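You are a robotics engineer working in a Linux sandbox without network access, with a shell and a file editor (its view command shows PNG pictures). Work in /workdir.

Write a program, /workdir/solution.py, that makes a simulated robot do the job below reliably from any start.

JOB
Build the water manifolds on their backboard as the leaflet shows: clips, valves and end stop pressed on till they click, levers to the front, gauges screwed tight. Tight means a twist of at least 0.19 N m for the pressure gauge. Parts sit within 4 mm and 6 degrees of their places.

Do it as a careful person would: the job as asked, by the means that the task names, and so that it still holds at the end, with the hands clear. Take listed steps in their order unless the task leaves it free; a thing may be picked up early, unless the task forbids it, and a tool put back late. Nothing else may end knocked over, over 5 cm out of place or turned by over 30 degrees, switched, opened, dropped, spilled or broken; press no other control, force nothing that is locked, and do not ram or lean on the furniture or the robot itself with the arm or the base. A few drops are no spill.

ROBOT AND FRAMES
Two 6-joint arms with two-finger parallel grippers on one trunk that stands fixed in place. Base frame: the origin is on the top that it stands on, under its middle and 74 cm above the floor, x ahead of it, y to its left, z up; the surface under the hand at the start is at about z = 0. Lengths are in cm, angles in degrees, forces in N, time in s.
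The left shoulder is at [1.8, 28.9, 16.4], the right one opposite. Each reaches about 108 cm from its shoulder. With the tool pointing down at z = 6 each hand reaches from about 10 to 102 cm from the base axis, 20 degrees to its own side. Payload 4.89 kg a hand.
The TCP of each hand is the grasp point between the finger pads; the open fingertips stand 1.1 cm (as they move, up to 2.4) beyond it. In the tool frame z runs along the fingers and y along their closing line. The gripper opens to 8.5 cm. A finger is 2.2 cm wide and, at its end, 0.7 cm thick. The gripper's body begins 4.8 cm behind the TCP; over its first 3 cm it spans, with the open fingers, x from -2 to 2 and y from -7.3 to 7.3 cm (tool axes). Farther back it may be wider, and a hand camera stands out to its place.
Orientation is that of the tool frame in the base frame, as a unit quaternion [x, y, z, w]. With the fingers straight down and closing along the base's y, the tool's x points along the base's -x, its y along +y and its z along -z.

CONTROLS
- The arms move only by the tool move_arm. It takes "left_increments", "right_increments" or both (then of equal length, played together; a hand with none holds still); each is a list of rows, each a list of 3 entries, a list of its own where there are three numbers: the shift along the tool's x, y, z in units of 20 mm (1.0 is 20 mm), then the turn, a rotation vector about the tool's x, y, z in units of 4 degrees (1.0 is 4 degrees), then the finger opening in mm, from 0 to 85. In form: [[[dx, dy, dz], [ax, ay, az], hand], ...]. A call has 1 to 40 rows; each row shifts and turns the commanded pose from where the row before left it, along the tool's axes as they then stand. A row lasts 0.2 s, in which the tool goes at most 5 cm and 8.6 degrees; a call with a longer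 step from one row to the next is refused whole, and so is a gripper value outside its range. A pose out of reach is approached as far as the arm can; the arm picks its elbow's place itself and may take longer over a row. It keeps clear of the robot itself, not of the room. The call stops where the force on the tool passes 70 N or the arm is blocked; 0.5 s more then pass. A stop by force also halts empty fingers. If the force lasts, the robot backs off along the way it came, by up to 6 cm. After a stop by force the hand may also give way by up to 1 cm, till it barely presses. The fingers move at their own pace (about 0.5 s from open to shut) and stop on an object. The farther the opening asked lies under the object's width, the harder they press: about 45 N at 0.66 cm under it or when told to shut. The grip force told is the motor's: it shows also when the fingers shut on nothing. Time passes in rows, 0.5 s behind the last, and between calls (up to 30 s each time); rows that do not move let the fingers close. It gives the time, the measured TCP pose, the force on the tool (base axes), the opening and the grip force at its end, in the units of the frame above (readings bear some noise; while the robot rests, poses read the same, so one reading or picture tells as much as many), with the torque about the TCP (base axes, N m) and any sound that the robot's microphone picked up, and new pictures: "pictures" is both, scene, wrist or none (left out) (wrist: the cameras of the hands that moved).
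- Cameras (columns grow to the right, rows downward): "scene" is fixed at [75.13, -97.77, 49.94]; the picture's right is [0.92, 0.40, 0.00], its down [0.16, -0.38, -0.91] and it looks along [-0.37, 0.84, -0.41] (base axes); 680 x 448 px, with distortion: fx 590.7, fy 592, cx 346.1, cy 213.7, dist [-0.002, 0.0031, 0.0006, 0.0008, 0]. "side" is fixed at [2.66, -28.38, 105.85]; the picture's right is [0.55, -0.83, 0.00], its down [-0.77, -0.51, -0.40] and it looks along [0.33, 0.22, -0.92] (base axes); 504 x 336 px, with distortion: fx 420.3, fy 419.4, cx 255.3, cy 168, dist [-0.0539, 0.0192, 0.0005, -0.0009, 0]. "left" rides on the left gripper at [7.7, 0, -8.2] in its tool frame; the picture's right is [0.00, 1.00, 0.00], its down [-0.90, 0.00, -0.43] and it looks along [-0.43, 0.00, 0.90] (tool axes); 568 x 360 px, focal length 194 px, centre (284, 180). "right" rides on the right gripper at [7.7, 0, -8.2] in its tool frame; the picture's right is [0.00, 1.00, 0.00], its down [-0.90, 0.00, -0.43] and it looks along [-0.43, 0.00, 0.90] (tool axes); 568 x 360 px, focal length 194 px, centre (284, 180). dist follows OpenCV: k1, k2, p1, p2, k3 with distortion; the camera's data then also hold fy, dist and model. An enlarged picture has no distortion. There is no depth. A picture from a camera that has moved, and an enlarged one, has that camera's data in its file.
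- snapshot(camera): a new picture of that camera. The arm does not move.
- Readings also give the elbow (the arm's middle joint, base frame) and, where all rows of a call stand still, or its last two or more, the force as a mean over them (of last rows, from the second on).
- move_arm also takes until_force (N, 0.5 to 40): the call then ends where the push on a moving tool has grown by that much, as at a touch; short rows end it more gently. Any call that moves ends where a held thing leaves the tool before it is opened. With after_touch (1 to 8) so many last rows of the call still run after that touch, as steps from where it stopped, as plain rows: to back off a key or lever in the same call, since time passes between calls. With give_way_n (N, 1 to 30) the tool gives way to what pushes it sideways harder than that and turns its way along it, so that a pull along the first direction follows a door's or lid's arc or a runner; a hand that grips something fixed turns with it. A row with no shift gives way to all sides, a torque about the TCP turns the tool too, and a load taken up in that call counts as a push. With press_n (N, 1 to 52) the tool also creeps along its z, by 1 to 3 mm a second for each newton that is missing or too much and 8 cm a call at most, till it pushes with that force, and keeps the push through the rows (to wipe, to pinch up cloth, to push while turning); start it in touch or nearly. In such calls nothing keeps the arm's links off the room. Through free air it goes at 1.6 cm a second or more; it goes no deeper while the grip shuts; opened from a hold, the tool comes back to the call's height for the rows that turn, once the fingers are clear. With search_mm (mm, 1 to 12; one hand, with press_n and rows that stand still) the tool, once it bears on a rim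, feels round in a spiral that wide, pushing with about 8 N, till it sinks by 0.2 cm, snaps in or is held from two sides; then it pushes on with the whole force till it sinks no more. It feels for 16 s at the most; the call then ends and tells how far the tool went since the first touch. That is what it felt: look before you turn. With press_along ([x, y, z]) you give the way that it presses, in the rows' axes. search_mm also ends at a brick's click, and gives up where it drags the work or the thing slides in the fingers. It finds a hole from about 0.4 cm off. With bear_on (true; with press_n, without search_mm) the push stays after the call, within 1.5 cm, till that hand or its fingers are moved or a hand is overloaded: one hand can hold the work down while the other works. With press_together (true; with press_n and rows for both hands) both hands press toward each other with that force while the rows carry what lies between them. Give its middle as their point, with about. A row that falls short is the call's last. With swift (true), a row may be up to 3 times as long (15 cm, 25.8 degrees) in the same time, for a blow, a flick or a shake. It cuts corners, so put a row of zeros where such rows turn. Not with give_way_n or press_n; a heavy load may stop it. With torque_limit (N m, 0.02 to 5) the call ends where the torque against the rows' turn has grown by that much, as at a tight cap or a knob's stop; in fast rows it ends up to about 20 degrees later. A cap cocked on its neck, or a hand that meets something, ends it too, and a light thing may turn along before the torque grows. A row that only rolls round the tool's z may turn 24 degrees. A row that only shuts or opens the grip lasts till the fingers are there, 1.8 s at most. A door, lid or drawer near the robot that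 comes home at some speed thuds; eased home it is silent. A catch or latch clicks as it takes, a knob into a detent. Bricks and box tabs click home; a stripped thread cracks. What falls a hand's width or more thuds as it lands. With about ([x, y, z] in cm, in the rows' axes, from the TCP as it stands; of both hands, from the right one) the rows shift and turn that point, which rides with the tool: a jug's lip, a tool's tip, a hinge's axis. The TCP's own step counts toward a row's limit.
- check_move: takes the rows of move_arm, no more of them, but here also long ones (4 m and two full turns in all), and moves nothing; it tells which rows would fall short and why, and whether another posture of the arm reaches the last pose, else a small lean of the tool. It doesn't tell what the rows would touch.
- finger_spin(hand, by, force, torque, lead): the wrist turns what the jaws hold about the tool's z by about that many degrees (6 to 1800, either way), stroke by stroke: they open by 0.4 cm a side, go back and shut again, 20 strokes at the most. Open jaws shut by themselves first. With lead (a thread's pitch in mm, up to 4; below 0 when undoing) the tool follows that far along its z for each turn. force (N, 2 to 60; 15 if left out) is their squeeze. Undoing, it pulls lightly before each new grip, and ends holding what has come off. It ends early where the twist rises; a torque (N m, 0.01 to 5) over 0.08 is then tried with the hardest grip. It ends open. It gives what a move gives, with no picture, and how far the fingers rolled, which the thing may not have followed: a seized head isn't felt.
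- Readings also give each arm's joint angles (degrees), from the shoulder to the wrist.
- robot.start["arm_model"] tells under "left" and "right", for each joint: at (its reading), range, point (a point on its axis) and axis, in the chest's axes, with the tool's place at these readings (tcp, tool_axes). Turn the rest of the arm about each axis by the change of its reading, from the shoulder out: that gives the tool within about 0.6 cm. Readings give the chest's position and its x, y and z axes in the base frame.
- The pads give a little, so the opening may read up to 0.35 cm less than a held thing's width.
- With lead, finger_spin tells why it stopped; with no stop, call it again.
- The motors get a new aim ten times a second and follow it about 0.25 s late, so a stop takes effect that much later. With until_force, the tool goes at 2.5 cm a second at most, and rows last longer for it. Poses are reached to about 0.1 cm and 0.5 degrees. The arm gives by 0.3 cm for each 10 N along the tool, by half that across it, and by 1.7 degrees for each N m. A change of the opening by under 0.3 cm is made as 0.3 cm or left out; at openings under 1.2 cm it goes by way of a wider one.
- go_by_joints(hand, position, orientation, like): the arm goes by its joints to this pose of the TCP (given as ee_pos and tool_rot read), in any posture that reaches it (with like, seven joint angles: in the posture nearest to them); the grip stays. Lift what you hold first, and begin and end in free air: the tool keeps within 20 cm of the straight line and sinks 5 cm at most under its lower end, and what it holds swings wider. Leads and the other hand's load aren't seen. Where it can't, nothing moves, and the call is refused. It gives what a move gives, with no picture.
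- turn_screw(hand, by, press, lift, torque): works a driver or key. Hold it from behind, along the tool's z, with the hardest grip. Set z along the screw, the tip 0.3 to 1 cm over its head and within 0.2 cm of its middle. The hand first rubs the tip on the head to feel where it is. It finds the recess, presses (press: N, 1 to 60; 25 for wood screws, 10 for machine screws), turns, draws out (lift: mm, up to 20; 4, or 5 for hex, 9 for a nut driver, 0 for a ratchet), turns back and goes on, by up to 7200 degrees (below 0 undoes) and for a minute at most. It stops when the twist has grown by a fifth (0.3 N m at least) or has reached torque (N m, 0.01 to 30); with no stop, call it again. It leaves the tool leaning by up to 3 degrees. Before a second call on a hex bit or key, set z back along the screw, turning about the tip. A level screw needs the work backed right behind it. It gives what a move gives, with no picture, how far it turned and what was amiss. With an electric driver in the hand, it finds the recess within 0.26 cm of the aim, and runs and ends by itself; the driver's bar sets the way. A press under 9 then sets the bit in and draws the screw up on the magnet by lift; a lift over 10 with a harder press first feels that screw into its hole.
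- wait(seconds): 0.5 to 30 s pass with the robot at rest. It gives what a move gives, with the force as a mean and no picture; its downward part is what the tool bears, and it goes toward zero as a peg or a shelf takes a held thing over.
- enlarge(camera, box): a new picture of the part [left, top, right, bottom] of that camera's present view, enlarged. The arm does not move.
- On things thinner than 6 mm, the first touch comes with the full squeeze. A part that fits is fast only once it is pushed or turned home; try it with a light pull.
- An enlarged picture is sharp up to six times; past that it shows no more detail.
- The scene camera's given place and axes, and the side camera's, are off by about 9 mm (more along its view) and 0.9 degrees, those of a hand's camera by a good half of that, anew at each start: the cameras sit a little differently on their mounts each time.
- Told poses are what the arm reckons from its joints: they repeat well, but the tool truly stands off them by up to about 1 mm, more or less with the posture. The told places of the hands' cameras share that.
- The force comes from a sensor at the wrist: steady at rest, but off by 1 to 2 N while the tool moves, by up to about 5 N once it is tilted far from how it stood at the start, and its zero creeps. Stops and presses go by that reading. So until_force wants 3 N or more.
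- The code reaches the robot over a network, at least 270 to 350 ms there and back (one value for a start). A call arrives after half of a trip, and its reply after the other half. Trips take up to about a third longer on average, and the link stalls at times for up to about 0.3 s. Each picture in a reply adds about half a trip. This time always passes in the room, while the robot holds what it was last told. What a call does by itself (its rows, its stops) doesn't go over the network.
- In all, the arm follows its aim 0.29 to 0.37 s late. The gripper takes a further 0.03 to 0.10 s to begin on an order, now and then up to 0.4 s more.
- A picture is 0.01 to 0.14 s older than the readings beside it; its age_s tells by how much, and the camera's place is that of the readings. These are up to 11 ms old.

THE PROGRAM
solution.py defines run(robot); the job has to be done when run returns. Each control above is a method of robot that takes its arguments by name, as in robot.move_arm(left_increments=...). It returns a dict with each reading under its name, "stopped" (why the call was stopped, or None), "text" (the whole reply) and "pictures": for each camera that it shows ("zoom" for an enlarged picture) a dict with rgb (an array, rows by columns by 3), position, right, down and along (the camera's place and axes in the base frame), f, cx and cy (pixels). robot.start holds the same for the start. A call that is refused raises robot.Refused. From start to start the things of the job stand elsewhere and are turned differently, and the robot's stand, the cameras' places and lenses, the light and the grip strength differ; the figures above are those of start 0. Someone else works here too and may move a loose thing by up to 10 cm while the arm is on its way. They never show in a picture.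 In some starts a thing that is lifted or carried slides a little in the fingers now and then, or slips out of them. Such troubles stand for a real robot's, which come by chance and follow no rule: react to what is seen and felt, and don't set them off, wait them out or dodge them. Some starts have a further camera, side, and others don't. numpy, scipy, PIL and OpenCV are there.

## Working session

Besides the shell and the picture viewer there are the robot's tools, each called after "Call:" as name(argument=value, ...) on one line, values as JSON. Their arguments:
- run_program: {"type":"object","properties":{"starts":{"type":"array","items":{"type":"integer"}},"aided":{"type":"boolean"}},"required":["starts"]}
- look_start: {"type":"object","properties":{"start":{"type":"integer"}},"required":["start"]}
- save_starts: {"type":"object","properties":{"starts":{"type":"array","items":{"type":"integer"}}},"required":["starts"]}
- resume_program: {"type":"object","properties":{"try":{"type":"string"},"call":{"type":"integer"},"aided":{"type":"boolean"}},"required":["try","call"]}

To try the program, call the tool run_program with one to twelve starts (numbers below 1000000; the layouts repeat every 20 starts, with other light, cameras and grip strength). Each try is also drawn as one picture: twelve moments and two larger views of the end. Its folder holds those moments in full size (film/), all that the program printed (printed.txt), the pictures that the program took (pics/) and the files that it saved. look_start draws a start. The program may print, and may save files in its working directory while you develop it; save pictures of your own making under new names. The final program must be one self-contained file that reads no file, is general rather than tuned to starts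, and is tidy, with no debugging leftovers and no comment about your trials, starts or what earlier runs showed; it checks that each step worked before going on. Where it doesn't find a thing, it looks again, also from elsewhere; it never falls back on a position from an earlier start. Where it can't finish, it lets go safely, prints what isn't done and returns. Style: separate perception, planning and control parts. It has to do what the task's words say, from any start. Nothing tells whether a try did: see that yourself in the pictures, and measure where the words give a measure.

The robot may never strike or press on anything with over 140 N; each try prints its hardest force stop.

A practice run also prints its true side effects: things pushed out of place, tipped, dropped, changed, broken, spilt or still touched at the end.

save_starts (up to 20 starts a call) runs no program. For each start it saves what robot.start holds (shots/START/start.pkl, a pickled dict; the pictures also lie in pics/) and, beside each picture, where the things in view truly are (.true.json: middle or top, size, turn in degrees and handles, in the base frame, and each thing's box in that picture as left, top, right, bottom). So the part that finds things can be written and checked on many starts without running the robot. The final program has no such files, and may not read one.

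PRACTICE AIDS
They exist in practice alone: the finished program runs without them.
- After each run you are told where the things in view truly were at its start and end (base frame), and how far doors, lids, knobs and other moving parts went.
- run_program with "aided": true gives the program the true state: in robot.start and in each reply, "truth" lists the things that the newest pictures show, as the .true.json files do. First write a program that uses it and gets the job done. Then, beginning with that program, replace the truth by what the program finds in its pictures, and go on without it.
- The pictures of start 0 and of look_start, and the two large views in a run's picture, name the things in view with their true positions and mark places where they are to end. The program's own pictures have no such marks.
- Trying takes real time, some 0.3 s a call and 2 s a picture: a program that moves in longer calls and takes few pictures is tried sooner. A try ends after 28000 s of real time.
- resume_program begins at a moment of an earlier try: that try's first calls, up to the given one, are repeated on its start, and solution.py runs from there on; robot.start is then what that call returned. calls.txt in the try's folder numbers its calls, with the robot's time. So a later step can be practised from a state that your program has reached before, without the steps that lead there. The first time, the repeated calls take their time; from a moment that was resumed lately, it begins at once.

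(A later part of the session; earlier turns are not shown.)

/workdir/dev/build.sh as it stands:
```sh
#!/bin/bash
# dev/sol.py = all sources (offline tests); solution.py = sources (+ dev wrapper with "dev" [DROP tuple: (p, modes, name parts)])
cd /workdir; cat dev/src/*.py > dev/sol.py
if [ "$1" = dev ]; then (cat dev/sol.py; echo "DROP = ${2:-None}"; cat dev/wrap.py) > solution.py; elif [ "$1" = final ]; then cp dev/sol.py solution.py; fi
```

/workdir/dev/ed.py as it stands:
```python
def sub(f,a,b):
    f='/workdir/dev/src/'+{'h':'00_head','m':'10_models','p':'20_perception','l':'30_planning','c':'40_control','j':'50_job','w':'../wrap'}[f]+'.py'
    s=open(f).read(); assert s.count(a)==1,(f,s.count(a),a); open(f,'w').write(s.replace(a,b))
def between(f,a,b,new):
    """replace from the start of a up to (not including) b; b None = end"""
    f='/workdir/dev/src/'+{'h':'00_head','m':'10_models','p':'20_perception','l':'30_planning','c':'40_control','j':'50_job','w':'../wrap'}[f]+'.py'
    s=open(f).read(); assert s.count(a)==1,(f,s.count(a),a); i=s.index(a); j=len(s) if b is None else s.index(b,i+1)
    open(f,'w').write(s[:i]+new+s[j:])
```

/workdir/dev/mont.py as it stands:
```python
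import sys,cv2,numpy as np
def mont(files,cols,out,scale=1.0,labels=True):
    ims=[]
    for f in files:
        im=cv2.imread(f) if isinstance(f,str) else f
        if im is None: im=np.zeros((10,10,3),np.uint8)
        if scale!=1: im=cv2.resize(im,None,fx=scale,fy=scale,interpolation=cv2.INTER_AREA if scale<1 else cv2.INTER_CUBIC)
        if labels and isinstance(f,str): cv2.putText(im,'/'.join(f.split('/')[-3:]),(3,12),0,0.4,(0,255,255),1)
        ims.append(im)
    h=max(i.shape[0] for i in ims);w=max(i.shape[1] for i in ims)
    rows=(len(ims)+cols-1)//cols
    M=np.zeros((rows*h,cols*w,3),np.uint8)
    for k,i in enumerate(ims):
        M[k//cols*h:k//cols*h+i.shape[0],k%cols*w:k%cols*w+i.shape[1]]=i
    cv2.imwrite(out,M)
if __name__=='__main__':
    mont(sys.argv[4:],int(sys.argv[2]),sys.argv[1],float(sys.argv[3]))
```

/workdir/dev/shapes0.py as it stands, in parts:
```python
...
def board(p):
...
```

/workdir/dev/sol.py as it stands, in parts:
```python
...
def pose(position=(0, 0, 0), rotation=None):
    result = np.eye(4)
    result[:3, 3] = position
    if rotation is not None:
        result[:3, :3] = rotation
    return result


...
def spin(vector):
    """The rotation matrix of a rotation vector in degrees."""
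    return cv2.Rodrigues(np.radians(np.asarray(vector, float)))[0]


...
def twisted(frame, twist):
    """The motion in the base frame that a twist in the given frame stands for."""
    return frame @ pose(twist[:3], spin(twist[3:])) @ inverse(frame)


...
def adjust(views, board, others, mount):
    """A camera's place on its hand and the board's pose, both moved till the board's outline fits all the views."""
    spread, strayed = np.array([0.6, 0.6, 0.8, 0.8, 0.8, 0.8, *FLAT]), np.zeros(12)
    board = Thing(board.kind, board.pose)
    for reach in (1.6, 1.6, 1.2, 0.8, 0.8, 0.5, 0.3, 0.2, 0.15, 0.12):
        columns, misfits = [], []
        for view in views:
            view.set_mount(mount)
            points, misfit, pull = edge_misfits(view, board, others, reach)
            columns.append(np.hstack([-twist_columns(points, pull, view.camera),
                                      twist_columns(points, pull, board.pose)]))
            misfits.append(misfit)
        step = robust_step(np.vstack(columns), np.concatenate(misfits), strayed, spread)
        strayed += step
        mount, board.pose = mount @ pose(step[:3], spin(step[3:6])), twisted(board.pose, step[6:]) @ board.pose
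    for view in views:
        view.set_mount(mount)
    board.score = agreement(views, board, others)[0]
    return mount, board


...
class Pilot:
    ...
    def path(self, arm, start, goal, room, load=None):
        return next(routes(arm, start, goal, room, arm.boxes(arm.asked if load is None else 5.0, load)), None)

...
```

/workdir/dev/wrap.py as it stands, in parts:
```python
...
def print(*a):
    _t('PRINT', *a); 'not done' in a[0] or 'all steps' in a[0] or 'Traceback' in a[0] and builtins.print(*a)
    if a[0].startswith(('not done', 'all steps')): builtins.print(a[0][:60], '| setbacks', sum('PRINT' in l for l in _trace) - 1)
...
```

```bash
cd /workdir && cat dev/src/50_job.py
```

```text
# ======================================================================================
# Job
# ======================================================================================

ATTEMPTS = 14
TIGHT = 0.30                                 # N m asked of the wrist, for a margin over the 0.19 needed
THREAD_LEAD = 1.8                            # mm a turn
SURVEY = ((-34, 0), (0, -19), (33, -12), (35, 7))                # places round the board, in its frame
FARTHER = ((0, 0), (-26, -22), (-52, 0), (52, -4), (-36, 18), (38, 22), (22, -32), (-12, -34), (50, -24))


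@dataclass(eq=False)
class Step:
    """One part of the leaflet: what goes where, and by which means it is made fast."""
    name: str
    kind: Kind
    means: str
    place: np.ndarray                        # in the board's frame, or in that of the step it is built on
    on: "Step" = None
    delivered: bool = False                  # a part has been brought to the place
    fastened: bool = False                   # it has clicked, or taken the full push or twist
    thing: Thing = None                      # the part, once it is seen to sit home
    attempts: int = 0


def leaflet_steps():
    tubes = {colour: Step(kind.name, kind, "lay", shift(0, SADDLE_Y[colour], SADDLE_Z))
             for colour, kind in MANIFOLD.items()}
    clips = [Step(f"{side} clip", CLIP, "press", shift(x, 0, CLIP_Z))
             for side, x in (("left", -SADDLE_X), ("right", SADDLE_X))]
    outlets = {"red": (VALVE["red"], VALVE["red"], STOP), "blue": (VALVE["blue"],) * 3}
    fittings = [Step(f"{kind.name} on outlet {k + 1}", kind, "press", shift(STUB_X[k], 0, STUB_SEAT), tubes[colour])
                for colour in tubes for k, kind in enumerate(outlets[colour])]
    gauges = [Step(f"gauge on the {tube.name}", GAUGE, "screw", shift(PORT_X, 0, PORT_SEAT), tube)
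              for tube in tubes.values()]
    return [*tubes.values(), *clips, *fittings, *gauges]


def deviation(thing, seat):
    """How a thing is off its seat: sideways, in height, in tilt and in heading."""
    local = inverse(seat) @ thing.pose
    twist = 0.0 if thing.kind.round else abs(wrap(heading(local[:, 0])))
    return (np.hypot(*local[:2, 3]), local[2, 3], angle_between(local[:3, 2], Z),
            min(twist, 180 - twist) if thing.kind is CLIP else twist)


def lined_up(thing, seat):
    aside, _, tilt, twist = deviation(thing, seat)
    return aside < 0.35 and tilt < 6 and twist < 5.5


def sits_home(thing, seat):
    return lined_up(thing, seat) and abs(deviation(thing, seat)[1]) < 0.35


class Builder:
    def __init__(self, robot):
        self.link, self.bench = Link(robot), Bench()
        self.pilot = Pilot(self.link, self.bench)
        self.steps = leaflet_steps()
        self.trouble = []                    # places near which a lost thing should be
        self.setbacks = 0                    # after each, things are looked at from other sides

    # ---- getting to know the bench

    def get_ready(self):
        arms = self.pilot.arms
        for arm in arms:
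            arm.move([raised(arm.tool, max(42 - arm.tool[2, 3], 0))])
        self.find_board([arm for arm in arms if not arm.flipped])
        for arm in [arm for arm in arms if arm.flipped]:
            stances = [downward((40, y * np.sign(arm.linkage.base[1]), 44), 180) for y in (30, 40, 50)]
            if not any(self.bench.wall_gap(tool[None, :3, 3])[0] > 20 and arm.unflip(tool) for tool in stances):
                arms.remove(arm)
        self.find_leaflet()
        for arm in sorted(arms, key=lambda arm: np.linalg.norm(arm.linkage.base - self.bench.board.centre)):
            self.calibrate(arm)
        for place in SURVEY:
            self.scan(self.on_board(*place), 56)

    def on_board(self, x, y, z=2.0):
        return apply(self.bench.board.pose, (x, y, z))

    def find_board(self, arms):
        """Till the board is seen, the wall behind it is unknown: the hands only turn and draw in."""
        starts = {arm: arm.tool for arm in arms}
        for inward, yaw, arm in itertools.product((0.1, 0.3), (0, 50, -50), arms):
            tool = shift(*((arm.linkage.base - starts[arm][:3, 3]) * (inward, inward, 0))) @ starts[arm] @ turn(Z, yaw)
            if self.pilot.travel(arm, tool, right_of_way=False):
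                for middle in (None, *apply(tool, [(0, aside, 40) for aside in (0, -26, 26)])):
                    for glimpse in detect([arm.view(middle, 84)], BOARD, [])[:2]:
                        self.bench.board = recognise_board([arm.view(glimpse.centre, 64)], glimpse)
                        if self.bench.board is not None:
                            return
        raise Setback("the backboard wasn't found")

    def find_leaflet(self):
        """The leaflet stands behind the board; till it is seen, the whole space there is taken for it."""
        board = self.bench.board

        def behind(places, _):
            x, y, _ = apply(inverse(board.pose), places).T
            return (np.abs(x) < 25) & (y > 10) & (y < WALL_Y - 4)

        self.bench.leaflet = Thing(LEAFLET, board.pose @ shift(y=19))
        for side in (0, 30, -30):
            views, _ = self.pilot.look(self.on_board(0, 13, 14), 66, yaw=heading(-board.pose[:, 1]) + side)
            for leaflet in detect(views, LEAFLET, [], wanted=behind):
                if leaflet.score > SURE and angle_between(leaflet.pose[:3, 1], board.pose[:3, 1]) < 35:
                    self.bench.leaflet = leaflet
                    return

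    def calibrate(self, arm):
        """Finds how a hand's camera sits, and ties the arm's reckoning to the board."""
        bench, views = self.bench, []
        inward = heading(arm.linkage.base - bench.board.centre)
        for x, height, side in ((0, 34, 0), (-12, 21, 75), (12, 30, 110), (12, 21, -75), (-12, 30, -110), (0, 23, 0)):
            for slack in (1.0, 0.7, 0.4):
                if self.pilot.travel(arm, viewpoint(arm, self.on_board(x, -1, 3), height, inward + side * slack)):
                    views.append(arm.view(self.on_board(x / 2, 0, 3), 1.45 * height))
                    break
        mount, board = calibrate(views, bench.board, [bench.leaflet], arm.mount) if views else (None, None)
        if len(views) < 3 or board.score < SURE:
            raise Setback(f"the {arm.side} camera couldn't be calibrated")
        arm.mount = mount
        if bench.footing:
            arm.offset = bench.board.pose[:3, 3] - board.pose[:3, 3]
        else:
            bench.board = board
            bench.footing.append(board.centre[:2])

    def scan(self, target, span, first=None, yaw=None, sought=None):
        """Looks at a place and notes the loose things there."""
        views, arm = self.pilot.look(target, span, first, yaw)
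        self.bench.update(views, sought)
        self.pilot.barred.clear()
        return views, arm

    def search(self, kind):
        """Looks for a missing thing: where it was lost, then all over the bench, from new sides each time."""
        lacking, close = self.bench.lacking(kind), 28 + 2 * bounds(kind.shape)[1]
        near = [thing.centre for thing in self.bench.loose if thing.kind in VALVE.values()][:1]
        block = [self.bench.block.centre] if self.bench.block else near
        places = [(place, span, side) for span, side in ((close, 0), (close + 20, 1), (close, 2))
                  for place in self.trouble[::-1]]
        places += [(place, close, 0) for place in block if kind is STOP or kind in VALVE.values()]
        places += [(self.on_board(*place), max(close, 52), 0) for place in SURVEY + FARTHER]
        for place, span, side in places:
            try:
                self.scan(place, span, yaw=self.side_to_look_from(side), sought=kind)
            except Setback:
                continue
            if self.bench.lacking(kind) < lacking:
                return

    def inspect(self, thing, first):
        """A close look at a loose thing; gives it as now measured, with the views and the arm."""
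        views, arm = self.scan(thing.centre, 24 + 1.3 * thing.radius, first, self.heading_for(thing), thing.kind)
        self.trouble = [thing.centre]
        found = [other for other in self.bench.loose if other.kind is thing.kind and other is not thing
                 and np.linalg.norm(other.centre - thing.centre) < 3]
        if thing in self.bench.loose:
            self.bench.loose.remove(thing)
        if not found:
            raise Setback(f"the {thing.kind.name} isn't where it was")
        return min(found, key=lambda other: np.linalg.norm(other.centre - thing.centre)), views, arm

    def side_to_look_from(self, further=0):
        return 180 + (0, 80, -80)[(self.setbacks + further) % 3]

    def heading_for(self, thing):
        """The heading of a hand that looks at a thing; a long one should cross its picture from left to right."""
        if thing.kind in MANIFOLD.values():
            return heading(thing.pose[:, 0]) + (90 if thing.pose[1, 0] > 0 else -90) + (0, 35, -35)[self.setbacks % 3]
        return self.side_to_look_from() if self.setbacks else None

    # ---- handling

    def pick(self, thing, grasp, views):
        """Takes a thing, after a last look from right above it."""
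        arm, bench = grasp.limb, self.bench
        if not self.pilot.travel(arm, backed(grasp.tool, HOVER)):
            raise Setback(f"there is no way to the {thing.kind.name}")
        view, others = arm.view(thing.centre, 10 + 2 * thing.radius), bench.things(thing)
        if agreement([view], thing, others)[1] > 0.3:
            latest = fit([*views, view], thing, others, reaches=(0.3, 0.15, 0.12))
            if agreement([view], latest, others)[0] < DOUBTFUL:
                raise Setback(f"the {thing.kind.name} has moved")
            grasp.tool = shift(*(latest.centre - thing.centre)) @ grasp.tool
            if not thing.kind.round:
                grasp.tool = twisted(pose(latest.centre), (0, 0, 0, *rotation_vector(
                    latest.pose[:3, :3] @ thing.pose[:3, :3].T))) @ grasp.tool
            thing.pose = latest.pose
        arm.set_opening(grasp.opening)
        arm.feel(grasp.tool, 7, 0.4)
        if distance(arm.tool, grasp.tool) > 0.35:
            self.pilot.misses.append(grasp.tool)
            arm.withdraw(HOVER - distance(arm.tool, grasp.tool))
            raise Setback(f"the fingers met something on the way to the {thing.kind.name}")
        load = grasp.load(thing)
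        missed = (inverse(arm.tool) @ grasp.tool)[:3, 3] * (1, 0, 1)
        arm.set_opening(SHUT)
        if abs(arm.opening - grasp.width + 0.05) > 0.4:
            self.pilot.misses.append(grasp.tool)
            arm.set_opening(grasp.opening)
            arm.withdraw(HOVER)
            raise Setback(f"the fingers didn't shut on the {thing.kind.name}")
        bench.loose.remove(thing)
        arm.load = Thing(thing.kind, shift(*missed) @ load.pose)
        return self.held_pose(arm)

    def held_pose(self, arm, slides=(0.0,)):
        """The held thing as the hand's camera sees it, posed in the tool frame; it may have slid so far down."""
        tool, kind = arm.tool, arm.load.kind
        view = arm.view(apply(tool, (0, 0, 2.5)), 15 + 0.6 * arm.load.radius)
        sights = [fit([view], Thing(kind, raised(tool @ arm.load.pose, -slide)), [], IN_HAND,
                      (0.5, 0.3, 0.15, 0.1, 0.08), tool[:3, :3]) for slide in slides]
        best = max(sights, key=lambda sight: sight.score + 0.04 * (sight is sights[0]))
        return Thing(kind, inverse(tool) @ best.pose, best.score)

    def carry(self, arm, goal, first_sight):
        """Brings the held thing over its goal and gives the tool pose that sets it there."""
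        if not self.pilot.travel(arm, raised(goal @ inverse(arm.load.pose), HOVER / 2)):
            raise Setback(f"there is no way for the {arm.load.kind.name}")
        sight = self.held_pose(arm, (0.0, 0.5, 1.0, 1.6))
        slide = sight.pose @ inverse(first_sight.pose)
        points = apply(first_sight.pose, corners(sight.kind.shape))
        if np.linalg.norm(apply(slide, points) - points, axis=1).max() > 0.2 and sight.score > DOUBTFUL:
            arm.load.pose = slide @ arm.load.pose
        return goal @ inverse(arm.load.pose)

    def let_go(self, arm):
        """Opens the fingers a little and draws the hand straight back."""
        arm.load = None
        arm.ease_off()
        if arm.asked == SHUT and arm.opening > 0.4:
            arm.set_opening(arm.opening + 1.0)
        arm.withdraw(HOVER)

    def put_down(self, arm, tool):
        arm.move([raised(tool, 1.5)], 1.5)
        arm.feel(raised(tool, -0.4), 4, 0.15)
        self.bench.loose.append(Thing(arm.load.kind, arm.tool @ arm.load.pose))
        self.let_go(arm)

    def clear(self, thing, arm, views):
        """Stands a thing up on a bare spot, or moves it there; tells whether there was a way."""
        plan = self.pilot.feasible(lambda arms, room: clearing_plans(arms, thing, self.bench, room), thing, arm)
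        if plan is not None:
            grasp, goal = plan
            first_sight = self.pick(thing, grasp, views)
            self.put_down(grasp.limb, self.carry(grasp.limb, goal, first_sight))
        return plan is not None

    def drag(self, thing):
        """Draws a thing that the fingers can't get round to more open ground; tells whether there was a way."""
        for arm, tool, way in dragging_plans(self.pilot.arms, thing, Room(self.bench, thing)):
            if self.pilot.travel(arm, backed(tool, HOVER)):
                arm.set_opening(SHUT)
                if arm.feel(raised(tool, 1.0), 5, 0.4):
                    arm.withdraw(HOVER / 2)
                    raise Setback(f"the fingers met something on the way to the {thing.kind.name}")
                arm.feel(raised(tool, -0.8), 4, 0.12)
                start = raised(arm.tool, -0.2)
                arm.send(arm.rows([start, shift(*way) @ start], 0.4), until_force=25)
                thing.pose = shift(*((arm.tool - start)[:3, 3] * (1, 1, 0))) @ thing.pose
                arm.withdraw(HOVER)
                return True
        return False

    def clear_one_of(self, things, insist=False):
        for thing in things:
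            if thing in self.bench.loose:
                thing, views, arm = self.inspect(thing, None)
                if self.clear(thing, arm, views) or (insist and self.drag(thing)):
                    return True
        return False

    # ---- making fast

    def lay(self, arm, tool):
        arm.feel(raised(tool, -0.5), 8, 0.25)
        if arm.above(tool) > 0.35:
            arm.press(12, search_mm=4)
        return True

    def press(self, arm, tool):
        clicks, mouth = self.link.clicks, 1.2 if arm.load.kind is CLIP else 1.9
        arm.feel(raised(tool, -0.2), 6, 0.15)
        if arm.above(tool) > mouth + 0.4:
            raise Setback("something is in the way")
        if arm.above(tool) > mouth - 0.25:
            arm.press(20, search_mm=4)
        for force in (22, 36, 50):
            if arm.above(tool) < (0.15 if self.link.clicks > clicks else -0.8):
                break
            arm.press(force)
        return self.link.clicks > clicks

    def screw(self, arm, tool):
        """Starts the thread with the part held fast; the fingers open for a new stroke only once it resists a pull."""
        for again in (False, True, True):
            arm.roll(min(0.0, 45 - arm.reading("joint angles")[6]))
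            arm.feel(pose(tool[:3, 3], arm.tool[:3, :3]), 4, 0.15)
            if arm.above(tool) > 1.7:
                raise Setback("something is in the way")
            if again or arm.above(tool) > 0.9:
                arm.press(10, search_mm=3)
            arm.roll(120, press_n=5)
            if arm.feel(raised(arm.tool, 1.2), 14, 0.12):
                return arm.screw(TIGHT, THREAD_LEAD)
        raise Setback("the thread doesn't take")

    def reach_over(self, thing, tools, opening):
        """Brings a hand over the easiest of these poses round a mounted thing; gives the arm and the pose."""
        room = Room(self.bench, thing)
        options = [(arm.effort(tool, room), arm, tool) for arm in self.pilot.arms for tool in tools
                   if room.gap(raised(tool, -1.0), arm.boxes(opening)) > SNUG]
        for effort, arm, tool in sorted(options, key=lambda option: option[0] + 0.01 * distance(option[1].tool, option[2])):
            if np.isfinite(effort) and self.pilot.travel(arm, raised(tool, HOVER / 2)):
                arm.set_opening(opening)
                return arm, tool
        raise Setback(f"no hand gets over the {thing.kind.name}")

    def push_home(self, thing):
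        """Presses on a part's top with the shut fingertips, as hard as a push fit can need."""
        top = apply(thing.pose, (0, 0, corners(thing.kind.shape)[:, 2].max() + tip_reach(SHUT)))
        yaws = heading(self.bench.board.pose[:, 0]) + np.arange(0, 360, 90)
        arm, tool = self.reach_over(thing, [downward(top, yaw) for yaw in yaws], SHUT)
        arm.feel(raised(tool, -1.0), 6, 0.2)
        for force in (30, 51):
            arm.press(force)
        self.let_go(arm)
        return True

    def tighten(self, thing):
        tools, (width, *_), _ = zip(*grips_from_above(thing))
        arm, tool = self.reach_over(thing, tools, width + 1.2)
        tight = not arm.feel(tool, 7, 0.4) and arm.screw(TIGHT, THREAD_LEAD)
        self.let_go(arm)
        return tight

    # ---- the steps

    def seat(self, step):
        return (self.bench.board.pose if step.on is None else step.on.thing.pose) @ step.place

    def sight_at_seat(self, step):
        """The part of a step as it now sits on or near its seat; None if it isn't there."""
        seat = self.seat(step)
        ideal = Thing(step.kind, seat)
        nearest = min(self.pilot.arms, key=lambda arm: distance(arm.tool, seat))
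        views, _ = self.pilot.look(ideal.centre, 20 + 1.5 * ideal.radius, nearest, heading(-self.bench.board.pose[:, 1]))
        self.bench.loose = [thing for thing in self.bench.loose if not overlap(thing, ideal) or thing.kind is not step.kind]
        others = self.bench.things(step.thing)
        sights = [fit(views, Thing(step.kind, raised(seat, z)), others, UPRIGHT, (0.5, 0.3, 0.2, 0.12))
                  for z in (0.0, 0.9, 1.8)]
        best = measure(views, max(sights, key=lambda thing: thing.score), others)
        return best if best.score > DOUBTFUL else None

    def deliver(self, step):
        """Fetches a step's part and fits it; or, where something stands in the way of that, removes the hindrance."""
        bench, seat = self.bench, self.seat(step)
        if bench.lacking(step.kind) > 0:
            self.search(step.kind)
        thing = min((thing for thing in bench.loose if thing.kind is step.kind), default=None,
                    key=lambda thing: np.linalg.norm(thing.centre - seat[:3, 3]) + 100 * (thing.lean > 25))
        if thing is None:
            raise Setback(f"no {step.kind.name} was found")
        if sits_home(thing, seat):
            step.delivered, step.fastened = True, step.means == "lay"
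            return
        squatters = [other for other in bench.loose if other is not thing
                     and any(overlap(Thing(step.kind, raised(seat, z)), other) for z in (0, 2, 4))]
        if self.clear_one_of(squatters, insist=True):
            return
        rough = self.pilot.feasible(lambda arms, room: mounting_plans(arms, thing, seat, room), thing)
        thing, views, arm = self.inspect(thing, rough[0].limb if rough else None)
        plan = self.pilot.feasible(lambda arms, room: mounting_plans(arms, thing, seat, room), thing, arm)
        if plan is None:
            if not (self.clear(thing, arm, views) or self.clear_one_of(neighbours(bench, thing, seat))
                    or self.drag(thing)):
                raise Setback(f"the {thing.kind.name} can't be taken as it lies")
            return
        grasp, goal = plan
        first_sight = self.pick(thing, grasp, views)
        tool = self.carry(grasp.limb, goal, first_sight)
        self.trouble.append(seat[:3, 3])
        step.delivered, step.fastened = True, False
        step.fastened = getattr(self, step.means)(grasp.limb, tool)
        self.let_go(grasp.limb)

    def confirm(self, step):
        """Checks by eye that a part sits home, and makes it fast if it only stands in its place."""
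        seat = self.seat(step)
        for last in (False, False, True):
            thing = self.sight_at_seat(step)
            if thing is None:
                step.delivered = False
                raise Setback("it isn't on its seat")
            if sits_home(thing, seat) and step.fastened:
                if step.means == "lay":
                    seat = seat @ shift(x=np.clip((inverse(seat) @ thing.pose)[0, 3], -0.25, 0.25))
                step.thing = Thing(step.kind, seat)
                self.bench.mounted.append(step.thing)
                return
            self.bench.loose.append(thing)
            if last or step.means == "lay" or not lined_up(thing, seat):
                step.delivered = False
                aside, height, tilt, twist = deviation(thing, seat)
                raise Setback(f"it sits {aside:.1f} cm aside, {height:.1f} cm high and {max(tilt, twist):.0f} degrees off")
            step.fastened = self.push_home(thing) if step.means == "press" else self.tighten(thing)

    def set_aside(self, arm):
        """Puts what a hand holds down on a bare spot."""
        held, room = Thing(arm.load.kind, arm.tool @ arm.load.pose), Room(self.bench)
        grasp = Grasp(arm, arm.tool, arm.opening, arm.opening + 1.0, 0.0)
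        for goal in setting_down(grasp, arm.load, held.pose[:3, :3], free_spots(self.bench, held, room), room):
            tool = goal @ inverse(arm.load.pose)
            if self.pilot.travel(arm, raised(tool, HOVER / 2)):
                return self.put_down(arm, tool)
        self.put_down(arm, raised(arm.tool, -apply(held.pose, corners(held.kind.shape))[:, 2].min()))

    def recover(self):
        """Leaves both hands empty and clear of everything."""
        for arm in self.pilot.arms:
            if arm.load is not None:
                held = Thing(arm.load.kind, arm.tool @ arm.load.pose)
                lost = arm.opening < 0.4
                for step in self.steps:
                    if step.delivered and step.thing is None and step.kind is held.kind:
                        step.delivered = lost
                if lost:
                    self.trouble.append(held.centre * (1, 1, 0) + 3 * Z)
                    arm.load = None
                else:
                    arm.move([raised(arm.tool, HOVER / 2)], 1.0)
                    self.set_aside(arm)
            if arm.tool[2, 3] < 20:
                arm.send(arm.rows([raised(arm.tool, 20 - arm.tool[2, 3])], 2.0))

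    def review(self):
        """Looks over the board, and opens the steps again whose parts no longer sit home."""
        views, _ = self.pilot.look(self.on_board(0, 0, 9), 42, yaw=heading(-self.bench.board.pose[:, 1]))
        clipped = any(thing.kind is not MANIFOLD["red"] and thing.kind is not MANIFOLD["blue"]
                      for thing in self.bench.mounted)
        for step in self.steps:
            if step.thing is None or (step.means == "lay" and clipped):
                continue
            sight = fit(views, step.thing, self.bench.things(step.thing), UPRIGHT, (0.4, 0.25, 0.15))
            if sight.score < SURE or not sits_home(sight, step.thing.pose):
                sight = self.sight_at_seat(step)
            if sight is None or not sits_home(sight, step.thing.pose):
                self.bench.mounted.remove(step.thing)
                step.thing = None

    def open_steps(self):
        return [step for step in self.steps if step.thing is None]

    def attempt(self, step):
        """One go at a step. The board is looked over at the end, and wherever things have gone wrong on it."""
        if not step.delivered:
            self.deliver(step)
        if step.delivered:
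            self.confirm(step)
            if step.attempts > 2 or not self.open_steps():
                self.review()

    def build(self):
        """Works at the first open step, till all are done or one has been tried too often."""
        self.get_ready()
        upset = False
        while self.open_steps() and self.open_steps()[0].attempts < ATTEMPTS:
            step = self.open_steps()[0]
            try:
                step.attempts += 1
                if upset:
                    self.recover()
                    if step.attempts % 4 == 0:
                        self.review()
                upset = False
                self.attempt(self.open_steps()[0])
            except Setback as setback:
                print(f"{step.name}: {setback}")
                self.setbacks, upset = self.setbacks + 1, True
        self.recover()


def run(robot):
    builder = Builder(robot)
    try:
        builder.build()
    except (Setback, robot.Refused) as reason:
        print(f"stopped: {reason}")
    undone = [step.name for step in builder.steps if step.thing is None]
    print("not done: " + ", ".join(undone) if undone else "all steps done and checked")
```

```bash
cd /workdir && python3 - <<'E'
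import sys; sys.path.insert(0,'dev')
from ed import *
sub('p', "mount, board.pose = mount @ pose(step[:3], spin(step[3:6])), twisted(board.pose, step[6:]) @ board.pose",
 "mount, board.pose = mount @ pose(step[:3], spin(step[3:6])), board.pose @ pose(step[6:9], spin(step[9:]))")
E
cat dev/t6.py; grep -n "twisted" dev/src/*.py; tail -5 runs/031_start4/trace.txt | cut -c1-300
```

```text
from rp import *
import time
sets=pickle.load(open('calib_sets.pkl','rb'))[int(sys.argv[1])::2]
rng=np.random.default_rng(1)
for name,L in sets[-6:]:
    b=bench(L,0); V=[view(L,i) for i in range(len(L))]; out=[]; c=time.time()
    for k in range(4):
        for v in V: v.set_mount(L[0]['mount'])
        g=Thing(BOARD,b.board.pose@shift(*(rng.normal(size=2)*1.0*(k>0)))@turn(Z,rng.normal()*1.2*(k>0)))
        m,bd=calibrate(V,g,[b.leaflet],L[0]['mount']); out.append('%.2f'%bd.score)
    print(name,out,m[:3,3]-L[0]['mount'][:3,3],round(time.time()-c))
dev/src/20_perception.py:174:def twisted(frame, twist):
dev/src/20_perception.py:196:        thing.pose, strayed = twisted(frame, step) @ thing.pose, strayed + step
dev/src/40_control.py:160:        way = [twisted(hub, (0, 0, 0, *(share * swing))) @ shift(*(share * inward)) @ start
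dev/src/50_job.py:193:                grasp.tool = twisted(pose(latest.centre), (0, 0, 0, *rotation_vector(
              ~~~~~~~~~~~~~^^^^^^^^^^^^^^
  File "solution.py", line 129, in outline
    marks = np.arange(spacing / 2, total[-1] if len(total) else 0, spacing)
ValueError: arange: cannot compute length
```

```bash
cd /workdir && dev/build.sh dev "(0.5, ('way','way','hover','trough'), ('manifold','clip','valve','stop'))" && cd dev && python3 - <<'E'
from sol import *
B=pose((38,-11,0),spin((0,0,-45.3))); C=B.copy()
rng=np.random.default_rng(0)
for k in range(41):
    s=rng.normal(size=6)*(.1,.1,0,0,0,.1)
    B=twisted(B,s)@B; C=C@pose(s[:3],spin(s[3:]))
    if k%8==0: print(k, np.abs(B[:3,:3]@B[:3,:3].T-np.eye(3)).max(), np.abs(C[:3,:3]@C[:3,:3].T-np.eye(3)).max())
E
```

```text
0 3.3306690738754696e-16 1.1102230246251565e-16
8 2.931543896522726e-12 3.3306690738754696e-16
16 1.9232395231938426e-08 2.220446049250313e-16
24 0.00012615663669057753 4.827135314005211e-16
32 0.5629990426310629 4.440892098500626e-16
40 1.0 8.881784197001252e-16
```

Call:
run_program(starts=[4,2], aided=true)

```text
start 4: the program ran to its end; ended at 5307 s after 2959 calls; force stops 0; side effects: none; picture: runs/032_start4/film.png
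truly, at the start (base frame, cm): hot manifold middle [29.2, -16.4, 2.8], turned -45.0 degrees; cold manifold middle [17.2, -17.0, 2.8], turned -45.0 degrees; saddle clip middle [45.4, -34.0, 1.1], turned -70.0 degrees; saddle clip middle [59.0, -34.3, 1.1], turned -63.0 degrees; ball valve middle [10.9, 11.8, 6.0], turned -51.0 degrees; ball valve middle [19.4, 10.9, 6.0], turned -51.0 degrees; ball valve middle [20.2, 19.4, 6.0], turned -51.0 degrees; ball valve middle [14.8, 7.1, 6.0], turned -51.0 degrees; ball valve middle [24.0, 14.8, 6.0], turned -51.0 degrees; end stop middle [15.9, 15.9, 3.3], turned -51.0 degrees; pressure gauge middle [48.5, -43.4, 2.1], turned -15.0 degrees; pressure gauge middle [64.0, -48.1, 2.1], turned 33.0 degrees; manifold leaflet middle [54.0, 2.2, 13.3], turned -49.0 degrees; valve block middle [17.8, 13.5, 1.4], turned -51.0 degrees
truly, at the end (base frame, cm): hot manifold middle [40.7, -7.1, 5.7], turned -45.0 degrees; cold manifold middle [34.7, -13.1, 5.7], turned -45.0 degrees; saddle clip middle [29.0, -1.4, 7.1], turned -45.0 degrees; saddle clip middle [48.1, -20.5, 7.1], turned -45.0 degrees; ball valve middle [32.4, -11.5, 10.7], turned -45.0 degrees; ball valve middle [28.9, -7.9, 10.7], turned -46.0 degrees; ball valve middle [36.0, -15.0, 10.7], turned -45.0 degrees; ball valve middle [34.8, -1.9, 10.7], turned -45.0 degrees; ball valve middle [38.4, -5.5, 10.8], turned -44.0 degrees; end stop middle [42.2, -8.7, 8.0], turned -77.0 degrees; pressure gauge middle [47.4, -13.9, 8.6], turned 39.0 degrees; pressure gauge middle [36.6, -9.3, 3.9], turned 35.0 degrees; valve block middle [17.8, 13.6, 1.4], turned -50.0 degrees; manifold leaflet middle [54.0, 2.2, 13.3], turned -49.0 degrees
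not done: gauge on the cold manifold | setbacks 19
cpu 894s views 660

start 2: the program ran to its end; ended at 1457 s after 754 calls; force stops 0; side effects: none; picture: runs/032_start2/film.png
truly, at the start (base frame, cm): hot manifold middle [28.7, 19.8, 2.8], turned -133.0 degrees; cold manifold middle [20.6, 26.5, 2.8], turned -146.0 degrees; saddle clip middle [20.4, -8.8, 1.1], turned -126.0 degrees; saddle clip middle [26.4, -7.0, 1.1], turned -138.0 degrees; ball valve middle [55.7, 46.7, 6.0], turned -164.0 degrees; ball valve middle [51.6, 39.2, 6.0], turned -164.0 degrees; ball valve middle [59.1, 35.1, 6.0], turned -164.0 degrees; ball valve middle [47.5, 44.7, 2.9], turned 173.0 degrees; ball valve middle [53.3, 33.5, 6.0], turned -164.0 degrees; end stop middle [57.5, 40.5, 3.3], turned -164.0 degrees; pressure gauge middle [-0.8, -10.9, 2.1], turned -168.0 degrees; pressure gauge middle [6.2, -14.9, 2.1], turned -135.0 degrees; manifold leaflet middle [56.6, 2.2, 13.3], turned -134.0 degrees; valve block middle [54.6, 39.6, 1.4], turned -164.0 degrees
truly, at the end (base frame, cm): hot manifold middle [42.4, 8.8, 5.7], turned -135.0 degrees; cold manifold middle [36.4, 14.9, 5.7], turned -135.0 degrees; saddle clip middle [29.0, 1.4, 7.1], turned 45.0 degrees; saddle clip middle [48.1, 20.5, 7.1], turned -135.0 degrees; ball valve middle [55.7, 46.7, 6.0], turned -164.0 degrees; ball valve middle [51.6, 39.2, 6.0], turned -164.0 degrees; ball valve middle [59.1, 35.1, 6.0], turned -164.0 degrees; ball valve middle [47.6, 14.6, 10.7], turned -135.0 degrees; ball valve middle [44.0, 11.1, 10.7], turned -135.0 degrees; end stop middle [25.3, 31.6, 1.5], turned 60.0 degrees; pressure gauge middle [-0.8, -10.9, 2.1], turned -168.0 degrees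; pressure gauge middle [6.2, -14.9, 2.1], turned -135.0 degrees; valve block middle [54.6, 39.6, 1.4], turned -164.0 degrees; manifold leaflet middle [56.8, 2.1, 13.3], turned -134.0 degrees
not done: end stop on outlet 3, blue valve on outlet 1, blue | setbacks 11
cpu 249s views 144
```

```bash
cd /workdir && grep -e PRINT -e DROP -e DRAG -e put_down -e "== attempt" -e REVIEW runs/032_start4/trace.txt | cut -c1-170
```

```text
[100 175s] == attempt hot manifold
[124 220s] DROP hot manifold trough at [0.23 4.18 7.39]
[127 224s] PRINT hot manifold: the hot manifold slipped out of the fingers
[128 226s] == attempt hot manifold
[159 305s]  put_down hot manifold c=[ 24.4  -25.07   2.77] yaw=120.0 lean=153.8 s=1.00 tilt 26
[164 314s] == attempt hot manifold
[173 327s] PRINT hot manifold: the hot manifold isn't where it was
[181 350s] REVIEW v39 ['hot manifold', 'cold manifold', 'left clip', 'right clip', 'red valve on outlet 1', 'red valve on outlet 2', 'end stop on outlet 3', 'blue valve o
[181 350s] == attempt hot manifold
[203 418s]  put_down hot manifold c=[ 27.23 -16.59   2.75] yaw=-45.0 lean=0.0 s=1.00 tilt 47
[207 427s] == attempt hot manifold
[251 498s] REVIEW v53 ['cold manifold', 'left clip', 'right clip', 'red valve on outlet 1', 'red valve on outlet 2', 'end stop on outlet 3', 'blue valve on outlet 1', 'bl
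[251 498s] == attempt cold manifold
[286 552s] == attempt left clip
[308 596s] DROP clip way at [18.24 -7.74 12.58]
[311 600s] PRINT left clip: the clip slipped out of the fingers
[312 602s] == attempt left clip
[359 680s] == attempt right clip
[398 745s] == attempt red valve on outlet 1
[419 778s] DROP red valve way at [-19.75   7.4   13.99]
[422 783s] PRINT red valve on outlet 1: the red valve slipped out of the fingers
[423 784s] == attempt red valve on outlet 1
[472 889s] == attempt red valve on outlet 2
[498 960s]  put_down red valve c=[ 24.4  -25.07   4.2 ] yaw=125.8 lean=0.0 s=1.00 tilt 65
[502 968s] == attempt red valve on outlet 2
[545 1070s] == attempt end stop on outlet 3
[587 1149s] == attempt blue valve on outlet 1
[608 1182s] DROP blue valve way at [-10.68  -3.4   13.04]
[611 1186s] PRINT blue valve on outlet 1: the blue valve slipped out of the fingers
[611 1186s] == attempt blue valve on outlet 1
[645 1298s]  put_down blue valve c=[ 24.4  -25.07   4.2 ] yaw=81.1 lean=0.0 s=1.00 tilt 40
[649 1307s] == attempt blue valve on outlet 1
[703 1388s] REVIEW v133 ['blue valve on outlet 2', 'blue valve on outlet 3', 'gauge on the hot manifold', 'gauge on the cold manifold']
[703 1388s] == attempt blue valve on outlet 2
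[744 1456s] == attempt blue valve on outlet 3
[782 1524s] == attempt gauge on the hot manifold
[827 1712s] == attempt gauge on the cold manifold
[852 1752s] DROP gauge trough at [10.12 -0.15 15.97]
[855 1757s] PRINT gauge on the cold manifold: the gauge slipped out of the fingers
[855 1757s] == attempt gauge on the cold manifold
[1015 2025s] PRINT gauge on the cold manifold: no gauge was found
[1015 2025s] == attempt gauge on the cold manifold
[1175 2300s] PRINT gauge on the cold manifold: no gauge was found
[1183 2313s] REVIEW v237 ['gauge on the cold manifold']
[1183 2313s] == attempt gauge on the cold manifold
[1343 2583s] PRINT gauge on the cold manifold: no gauge was found
[1343 2583s] == attempt gauge on the cold manifold
[1501 2853s] PRINT gauge on the cold manifold: no gauge was found
[1501 2853s] == attempt gauge on the cold manifold
[1663 3128s] PRINT gauge on the cold manifold: no gauge was found
[1663 3128s] == attempt gauge on the cold manifold
[1824 3404s] PRINT gauge on the cold manifold: no gauge was found
[1832 3418s] REVIEW v391 ['gauge on the cold manifold']
[1832 3418s] == attempt gauge on the cold manifold
[1989 3677s] PRINT gauge on the cold manifold: no gauge was found
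[1989 3677s] == attempt gauge on the cold manifold
[2151 3949s] PRINT gauge on the cold manifold: no gauge was found
[2151 3949s] == attempt gauge on the cold manifold
[2312 4220s] PRINT gauge on the cold manifold: no gauge was found
[2312 4220s] == attempt gauge on the cold manifold
[2471 4490s] PRINT gauge on the cold manifold: no gauge was found
[2479 4504s] REVIEW v545 ['gauge on the cold manifold']
[2479 4504s] == attempt gauge on the cold manifold
[2637 4764s] PRINT gauge on the cold manifold: no gauge was found
[2637 4764s] == attempt gauge on the cold manifold
[2802 5038s] PRINT gauge on the cold manifold: no gauge was found
[2802 5038s] == attempt gauge on the cold manifold
[2959 5306s] PRINT gauge on the cold manifold: no gauge was found
[2959 5306s] PRINT not done: gauge on the cold manifold
```

```bash
cd /workdir && grep -e PRINT -e DROP -e DRAG -e put_down -e "== attempt" -e REVIEW runs/032_start2/trace.txt | cut -c1-170; cat dev/rp.py dev/tr.sh dev/sum.sh
```

```text
[113 209s] == attempt hot manifold
[148 273s] == attempt cold manifold
[205 390s] == attempt left clip
[243 480s] == attempt right clip
[281 554s] == attempt red valve on outlet 1
[311 611s] DROP red valve trough at [-8.86  2.36 16.28]
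[314 616s] PRINT red valve on outlet 1: the red valve slipped out of the fingers
[314 616s] == attempt red valve on outlet 1
[337 676s]  put_down red valve c=[35.71 36.42  4.2 ] yaw=49.1 lean=0.0 s=1.00 tilt 60
[341 685s] == attempt red valve on outlet 1
[388 760s] REVIEW v76 ['red valve on outlet 2', 'end stop on outlet 3', 'blue valve on outlet 1', 'blue valve on outlet 2', 'blue valve on outlet 3', 'gauge on the hot ma
[388 760s] == attempt red valve on outlet 2
[396 772s] PRINT red valve on outlet 2: the red valve isn't where it was
[397 777s] == attempt red valve on outlet 2
[483 925s] == attempt end stop on outlet 3
[507 967s] DROP end stop hover at [ 0.69  4.53 10.96]
[510 972s] PRINT end stop on outlet 3: the end stop slipped out of the fingers
[511 973s] == attempt end stop on outlet 3
[528 995s]  DRAG False end stop c=[50.38 10.63  2.7 ] yaw=-133.7 lean=94.3 s=0.74
[528 995s] PRINT end stop on outlet 3: the end stop can't be taken as it lies
[528 995s] == attempt end stop on outlet 3
[539 1019s]  DRAG False end stop c=[50.31 10.67  2.77] yaw=48.2 lean=96.1 s=0.74
[539 1019s] PRINT end stop on outlet 3: the end stop can't be taken as it lies
[551 1048s] REVIEW v110 ['end stop on outlet 3', 'blue valve on outlet 1', 'blue valve on outlet 2', 'blue valve on outlet 3', 'gauge on the hot manifold', 'gauge on the 
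[551 1048s] == attempt end stop on outlet 3
[559 1058s]  DRAG False end stop c=[50.27 10.61  2.9 ] yaw=-132.7 lean=94.9 s=0.78
[559 1058s] PRINT end stop on outlet 3: the end stop can't be taken as it lies
[559 1058s] == attempt end stop on outlet 3
[567 1075s]  DRAG False end stop c=[50.36 10.65  2.72] yaw=-134.9 lean=93.5 s=0.73
[567 1075s] PRINT end stop on outlet 3: the end stop can't be taken as it lies
[567 1075s] == attempt end stop on outlet 3
[578 1098s]  DRAG False end stop c=[50.2  10.79  2.18] yaw=46.0 lean=95.4 s=0.77
[578 1098s] PRINT end stop on outlet 3: the end stop can't be taken as it lies
[578 1098s] == attempt end stop on outlet 3
[590 1128s]  DRAG False end stop c=[50.14 10.73  2.98] yaw=-136.3 lean=79.2 s=0.81
[590 1128s] PRINT end stop on outlet 3: the end stop can't be taken as it lies
[598 1144s] REVIEW v120 ['end stop on outlet 3', 'blue valve on outlet 1', 'blue valve on outlet 2', 'blue valve on outlet 3', 'gauge on the hot manifold', 'gauge on the 
[598 1144s] == attempt end stop on outlet 3
[622 1204s]  DRAG True end stop c=[51.51  9.47  3.02] yaw=-132.7 lean=90.0 s=0.84
[622 1204s] == attempt end stop on outlet 3
[630 1213s]  DRAG False end stop c=[50.47 10.57  2.57] yaw=-130.9 lean=93.5 s=0.82
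[630 1213s] PRINT end stop on outlet 3: the end stop can't be taken as it lies
[630 1213s] == attempt end stop on outlet 3
[652 1273s]  DRAG True end stop c=[47.44  7.95  2.32] yaw=50.7 lean=95.7 s=0.75
[652 1273s] == attempt end stop on outlet 3
[672 1309s] PRINT end stop on outlet 3: the end stop has moved
[682 1323s] REVIEW v131 ['end stop on outlet 3', 'blue valve on outlet 1', 'blue valve on outlet 2', 'blue valve on outlet 3', 'gauge on the hot manifold', 'gauge on the 
[682 1323s] == attempt end stop on outlet 3
[699 1360s]  DRAG True end stop c=[47.91 10.58  3.02] yaw=-131.1 lean=90.0 s=0.74
[699 1360s] == attempt end stop on outlet 3
[722 1397s]  put_down end stop c=[30.06 30.76  1.26] yaw=-104.9 lean=89.2 s=1.00 tilt 19
[726 1406s] == attempt end stop on outlet 3
[749 1445s]  put_down end stop c=[24.4  30.75  1.89] yaw=-50.0 lean=26.8 s=1.00 tilt 63
[754 1457s] PRINT not done: end stop on outlet 3, blue valve on outlet 1, blue valve on outlet 2, blue valve on outlet 3, gauge on the hot manifold, gauge on the cold man
"""offline replay of runs/X/log.pkl"""
import sys, pickle, numpy as np, cv2
sys.path.insert(0, '/workdir/dev')
from sol import *
from mont import mont
np.set_printoptions(precision=2, suppress=True, linewidth=200)
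KINDS = {k.name: k for k in [BOARD, BLOCK, LEAFLET, *KIT]}
def load(run):
    return pickle.load(open(f'/workdir/runs/{run}/log.pkl', 'rb'))['views']
def view(L, i, mount=None):
    d = L[i]
    return View(dict(rgb=cv2.imdecode(d['png'], 1), f=d['f'], cx=d['cx'], cy=d['cy']), d['tool'], d['opening'], d['mount'] if mount is None else mount, d.get('joints', np.zeros((0,3))))
def unp(t): return None if t is None else Thing(KINDS[t[0]], t[1], t[2])
def bench(L, i):
    b = L[i]['bench']
    return Bench(unp(b['board']), unp(b['leaflet']), unp(b['block']), [unp(t) for t in b['loose']], [unp(t) for t in b['mounted']], list(b['footing']))
def th(t):
    return None if t is None else '%-13s c=%s yaw=%.1f lean=%.1f s=%.2f' % (t.kind.name, t.centre.round(2), heading(t.pose[:, 0]), t.lean, t.score)
def pic(v, things=(), text='', scale=1):
    im = cv2.resize(v.rgb[..., ::-1].copy(), None, fx=scale, fy=scale, interpolation=cv2.INTER_CUBIC)
    things = [t for t in things if t is not None]
    for t in things:
        line = seen_outline(v, t, [o for o in things if o is not t])[0]
        for p in (v.project(line.points) + .5) * scale - .5:
            cv2.circle(im, tuple(int(round(x)) for x in p), 0 if scale == 1 else 1, (0, 255, 0), -1)
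    cv2.putText(im, text, (4, 16), 0, .5, (0, 255, 255), 1)
    return im
#!/bin/bash
# tr.sh RUN FROM [N] : trace from the first line matching FROM
R=$(ls -d /workdir/runs/*$1* | tail -1); grep -v -e known -e ' park ' -e 'carried' $R/trace.txt | sed -n "/$2/,\$p" | sed -e "s/move_a //; s/'until_force'/uf/; s/stopped in row.*(rig/touch/; s/stopped in row.*(lef/touch/; s/  */ /g" | cut -c1-${W:-210} | head -${3:-60}
#!/bin/bash
# sum.sh NNN : setbacks and oddities of all runs of a batch
for R in /workdir/runs/$1_*; do echo "# $(basename $R) $(grep -c search_mm $R/trace.txt) searches, $(grep -c 'check:' $R/trace.txt) checks; twist $(grep TWIST $R/trace.txt | awk '{print $4}' | xargs)"; grep -e PRINT -e REFUSED -e SLID -e "REVIEW.*'" $R/trace.txt | grep -v "all steps" | cut -c1-${W:-170} | head -${2:-8}; done
```

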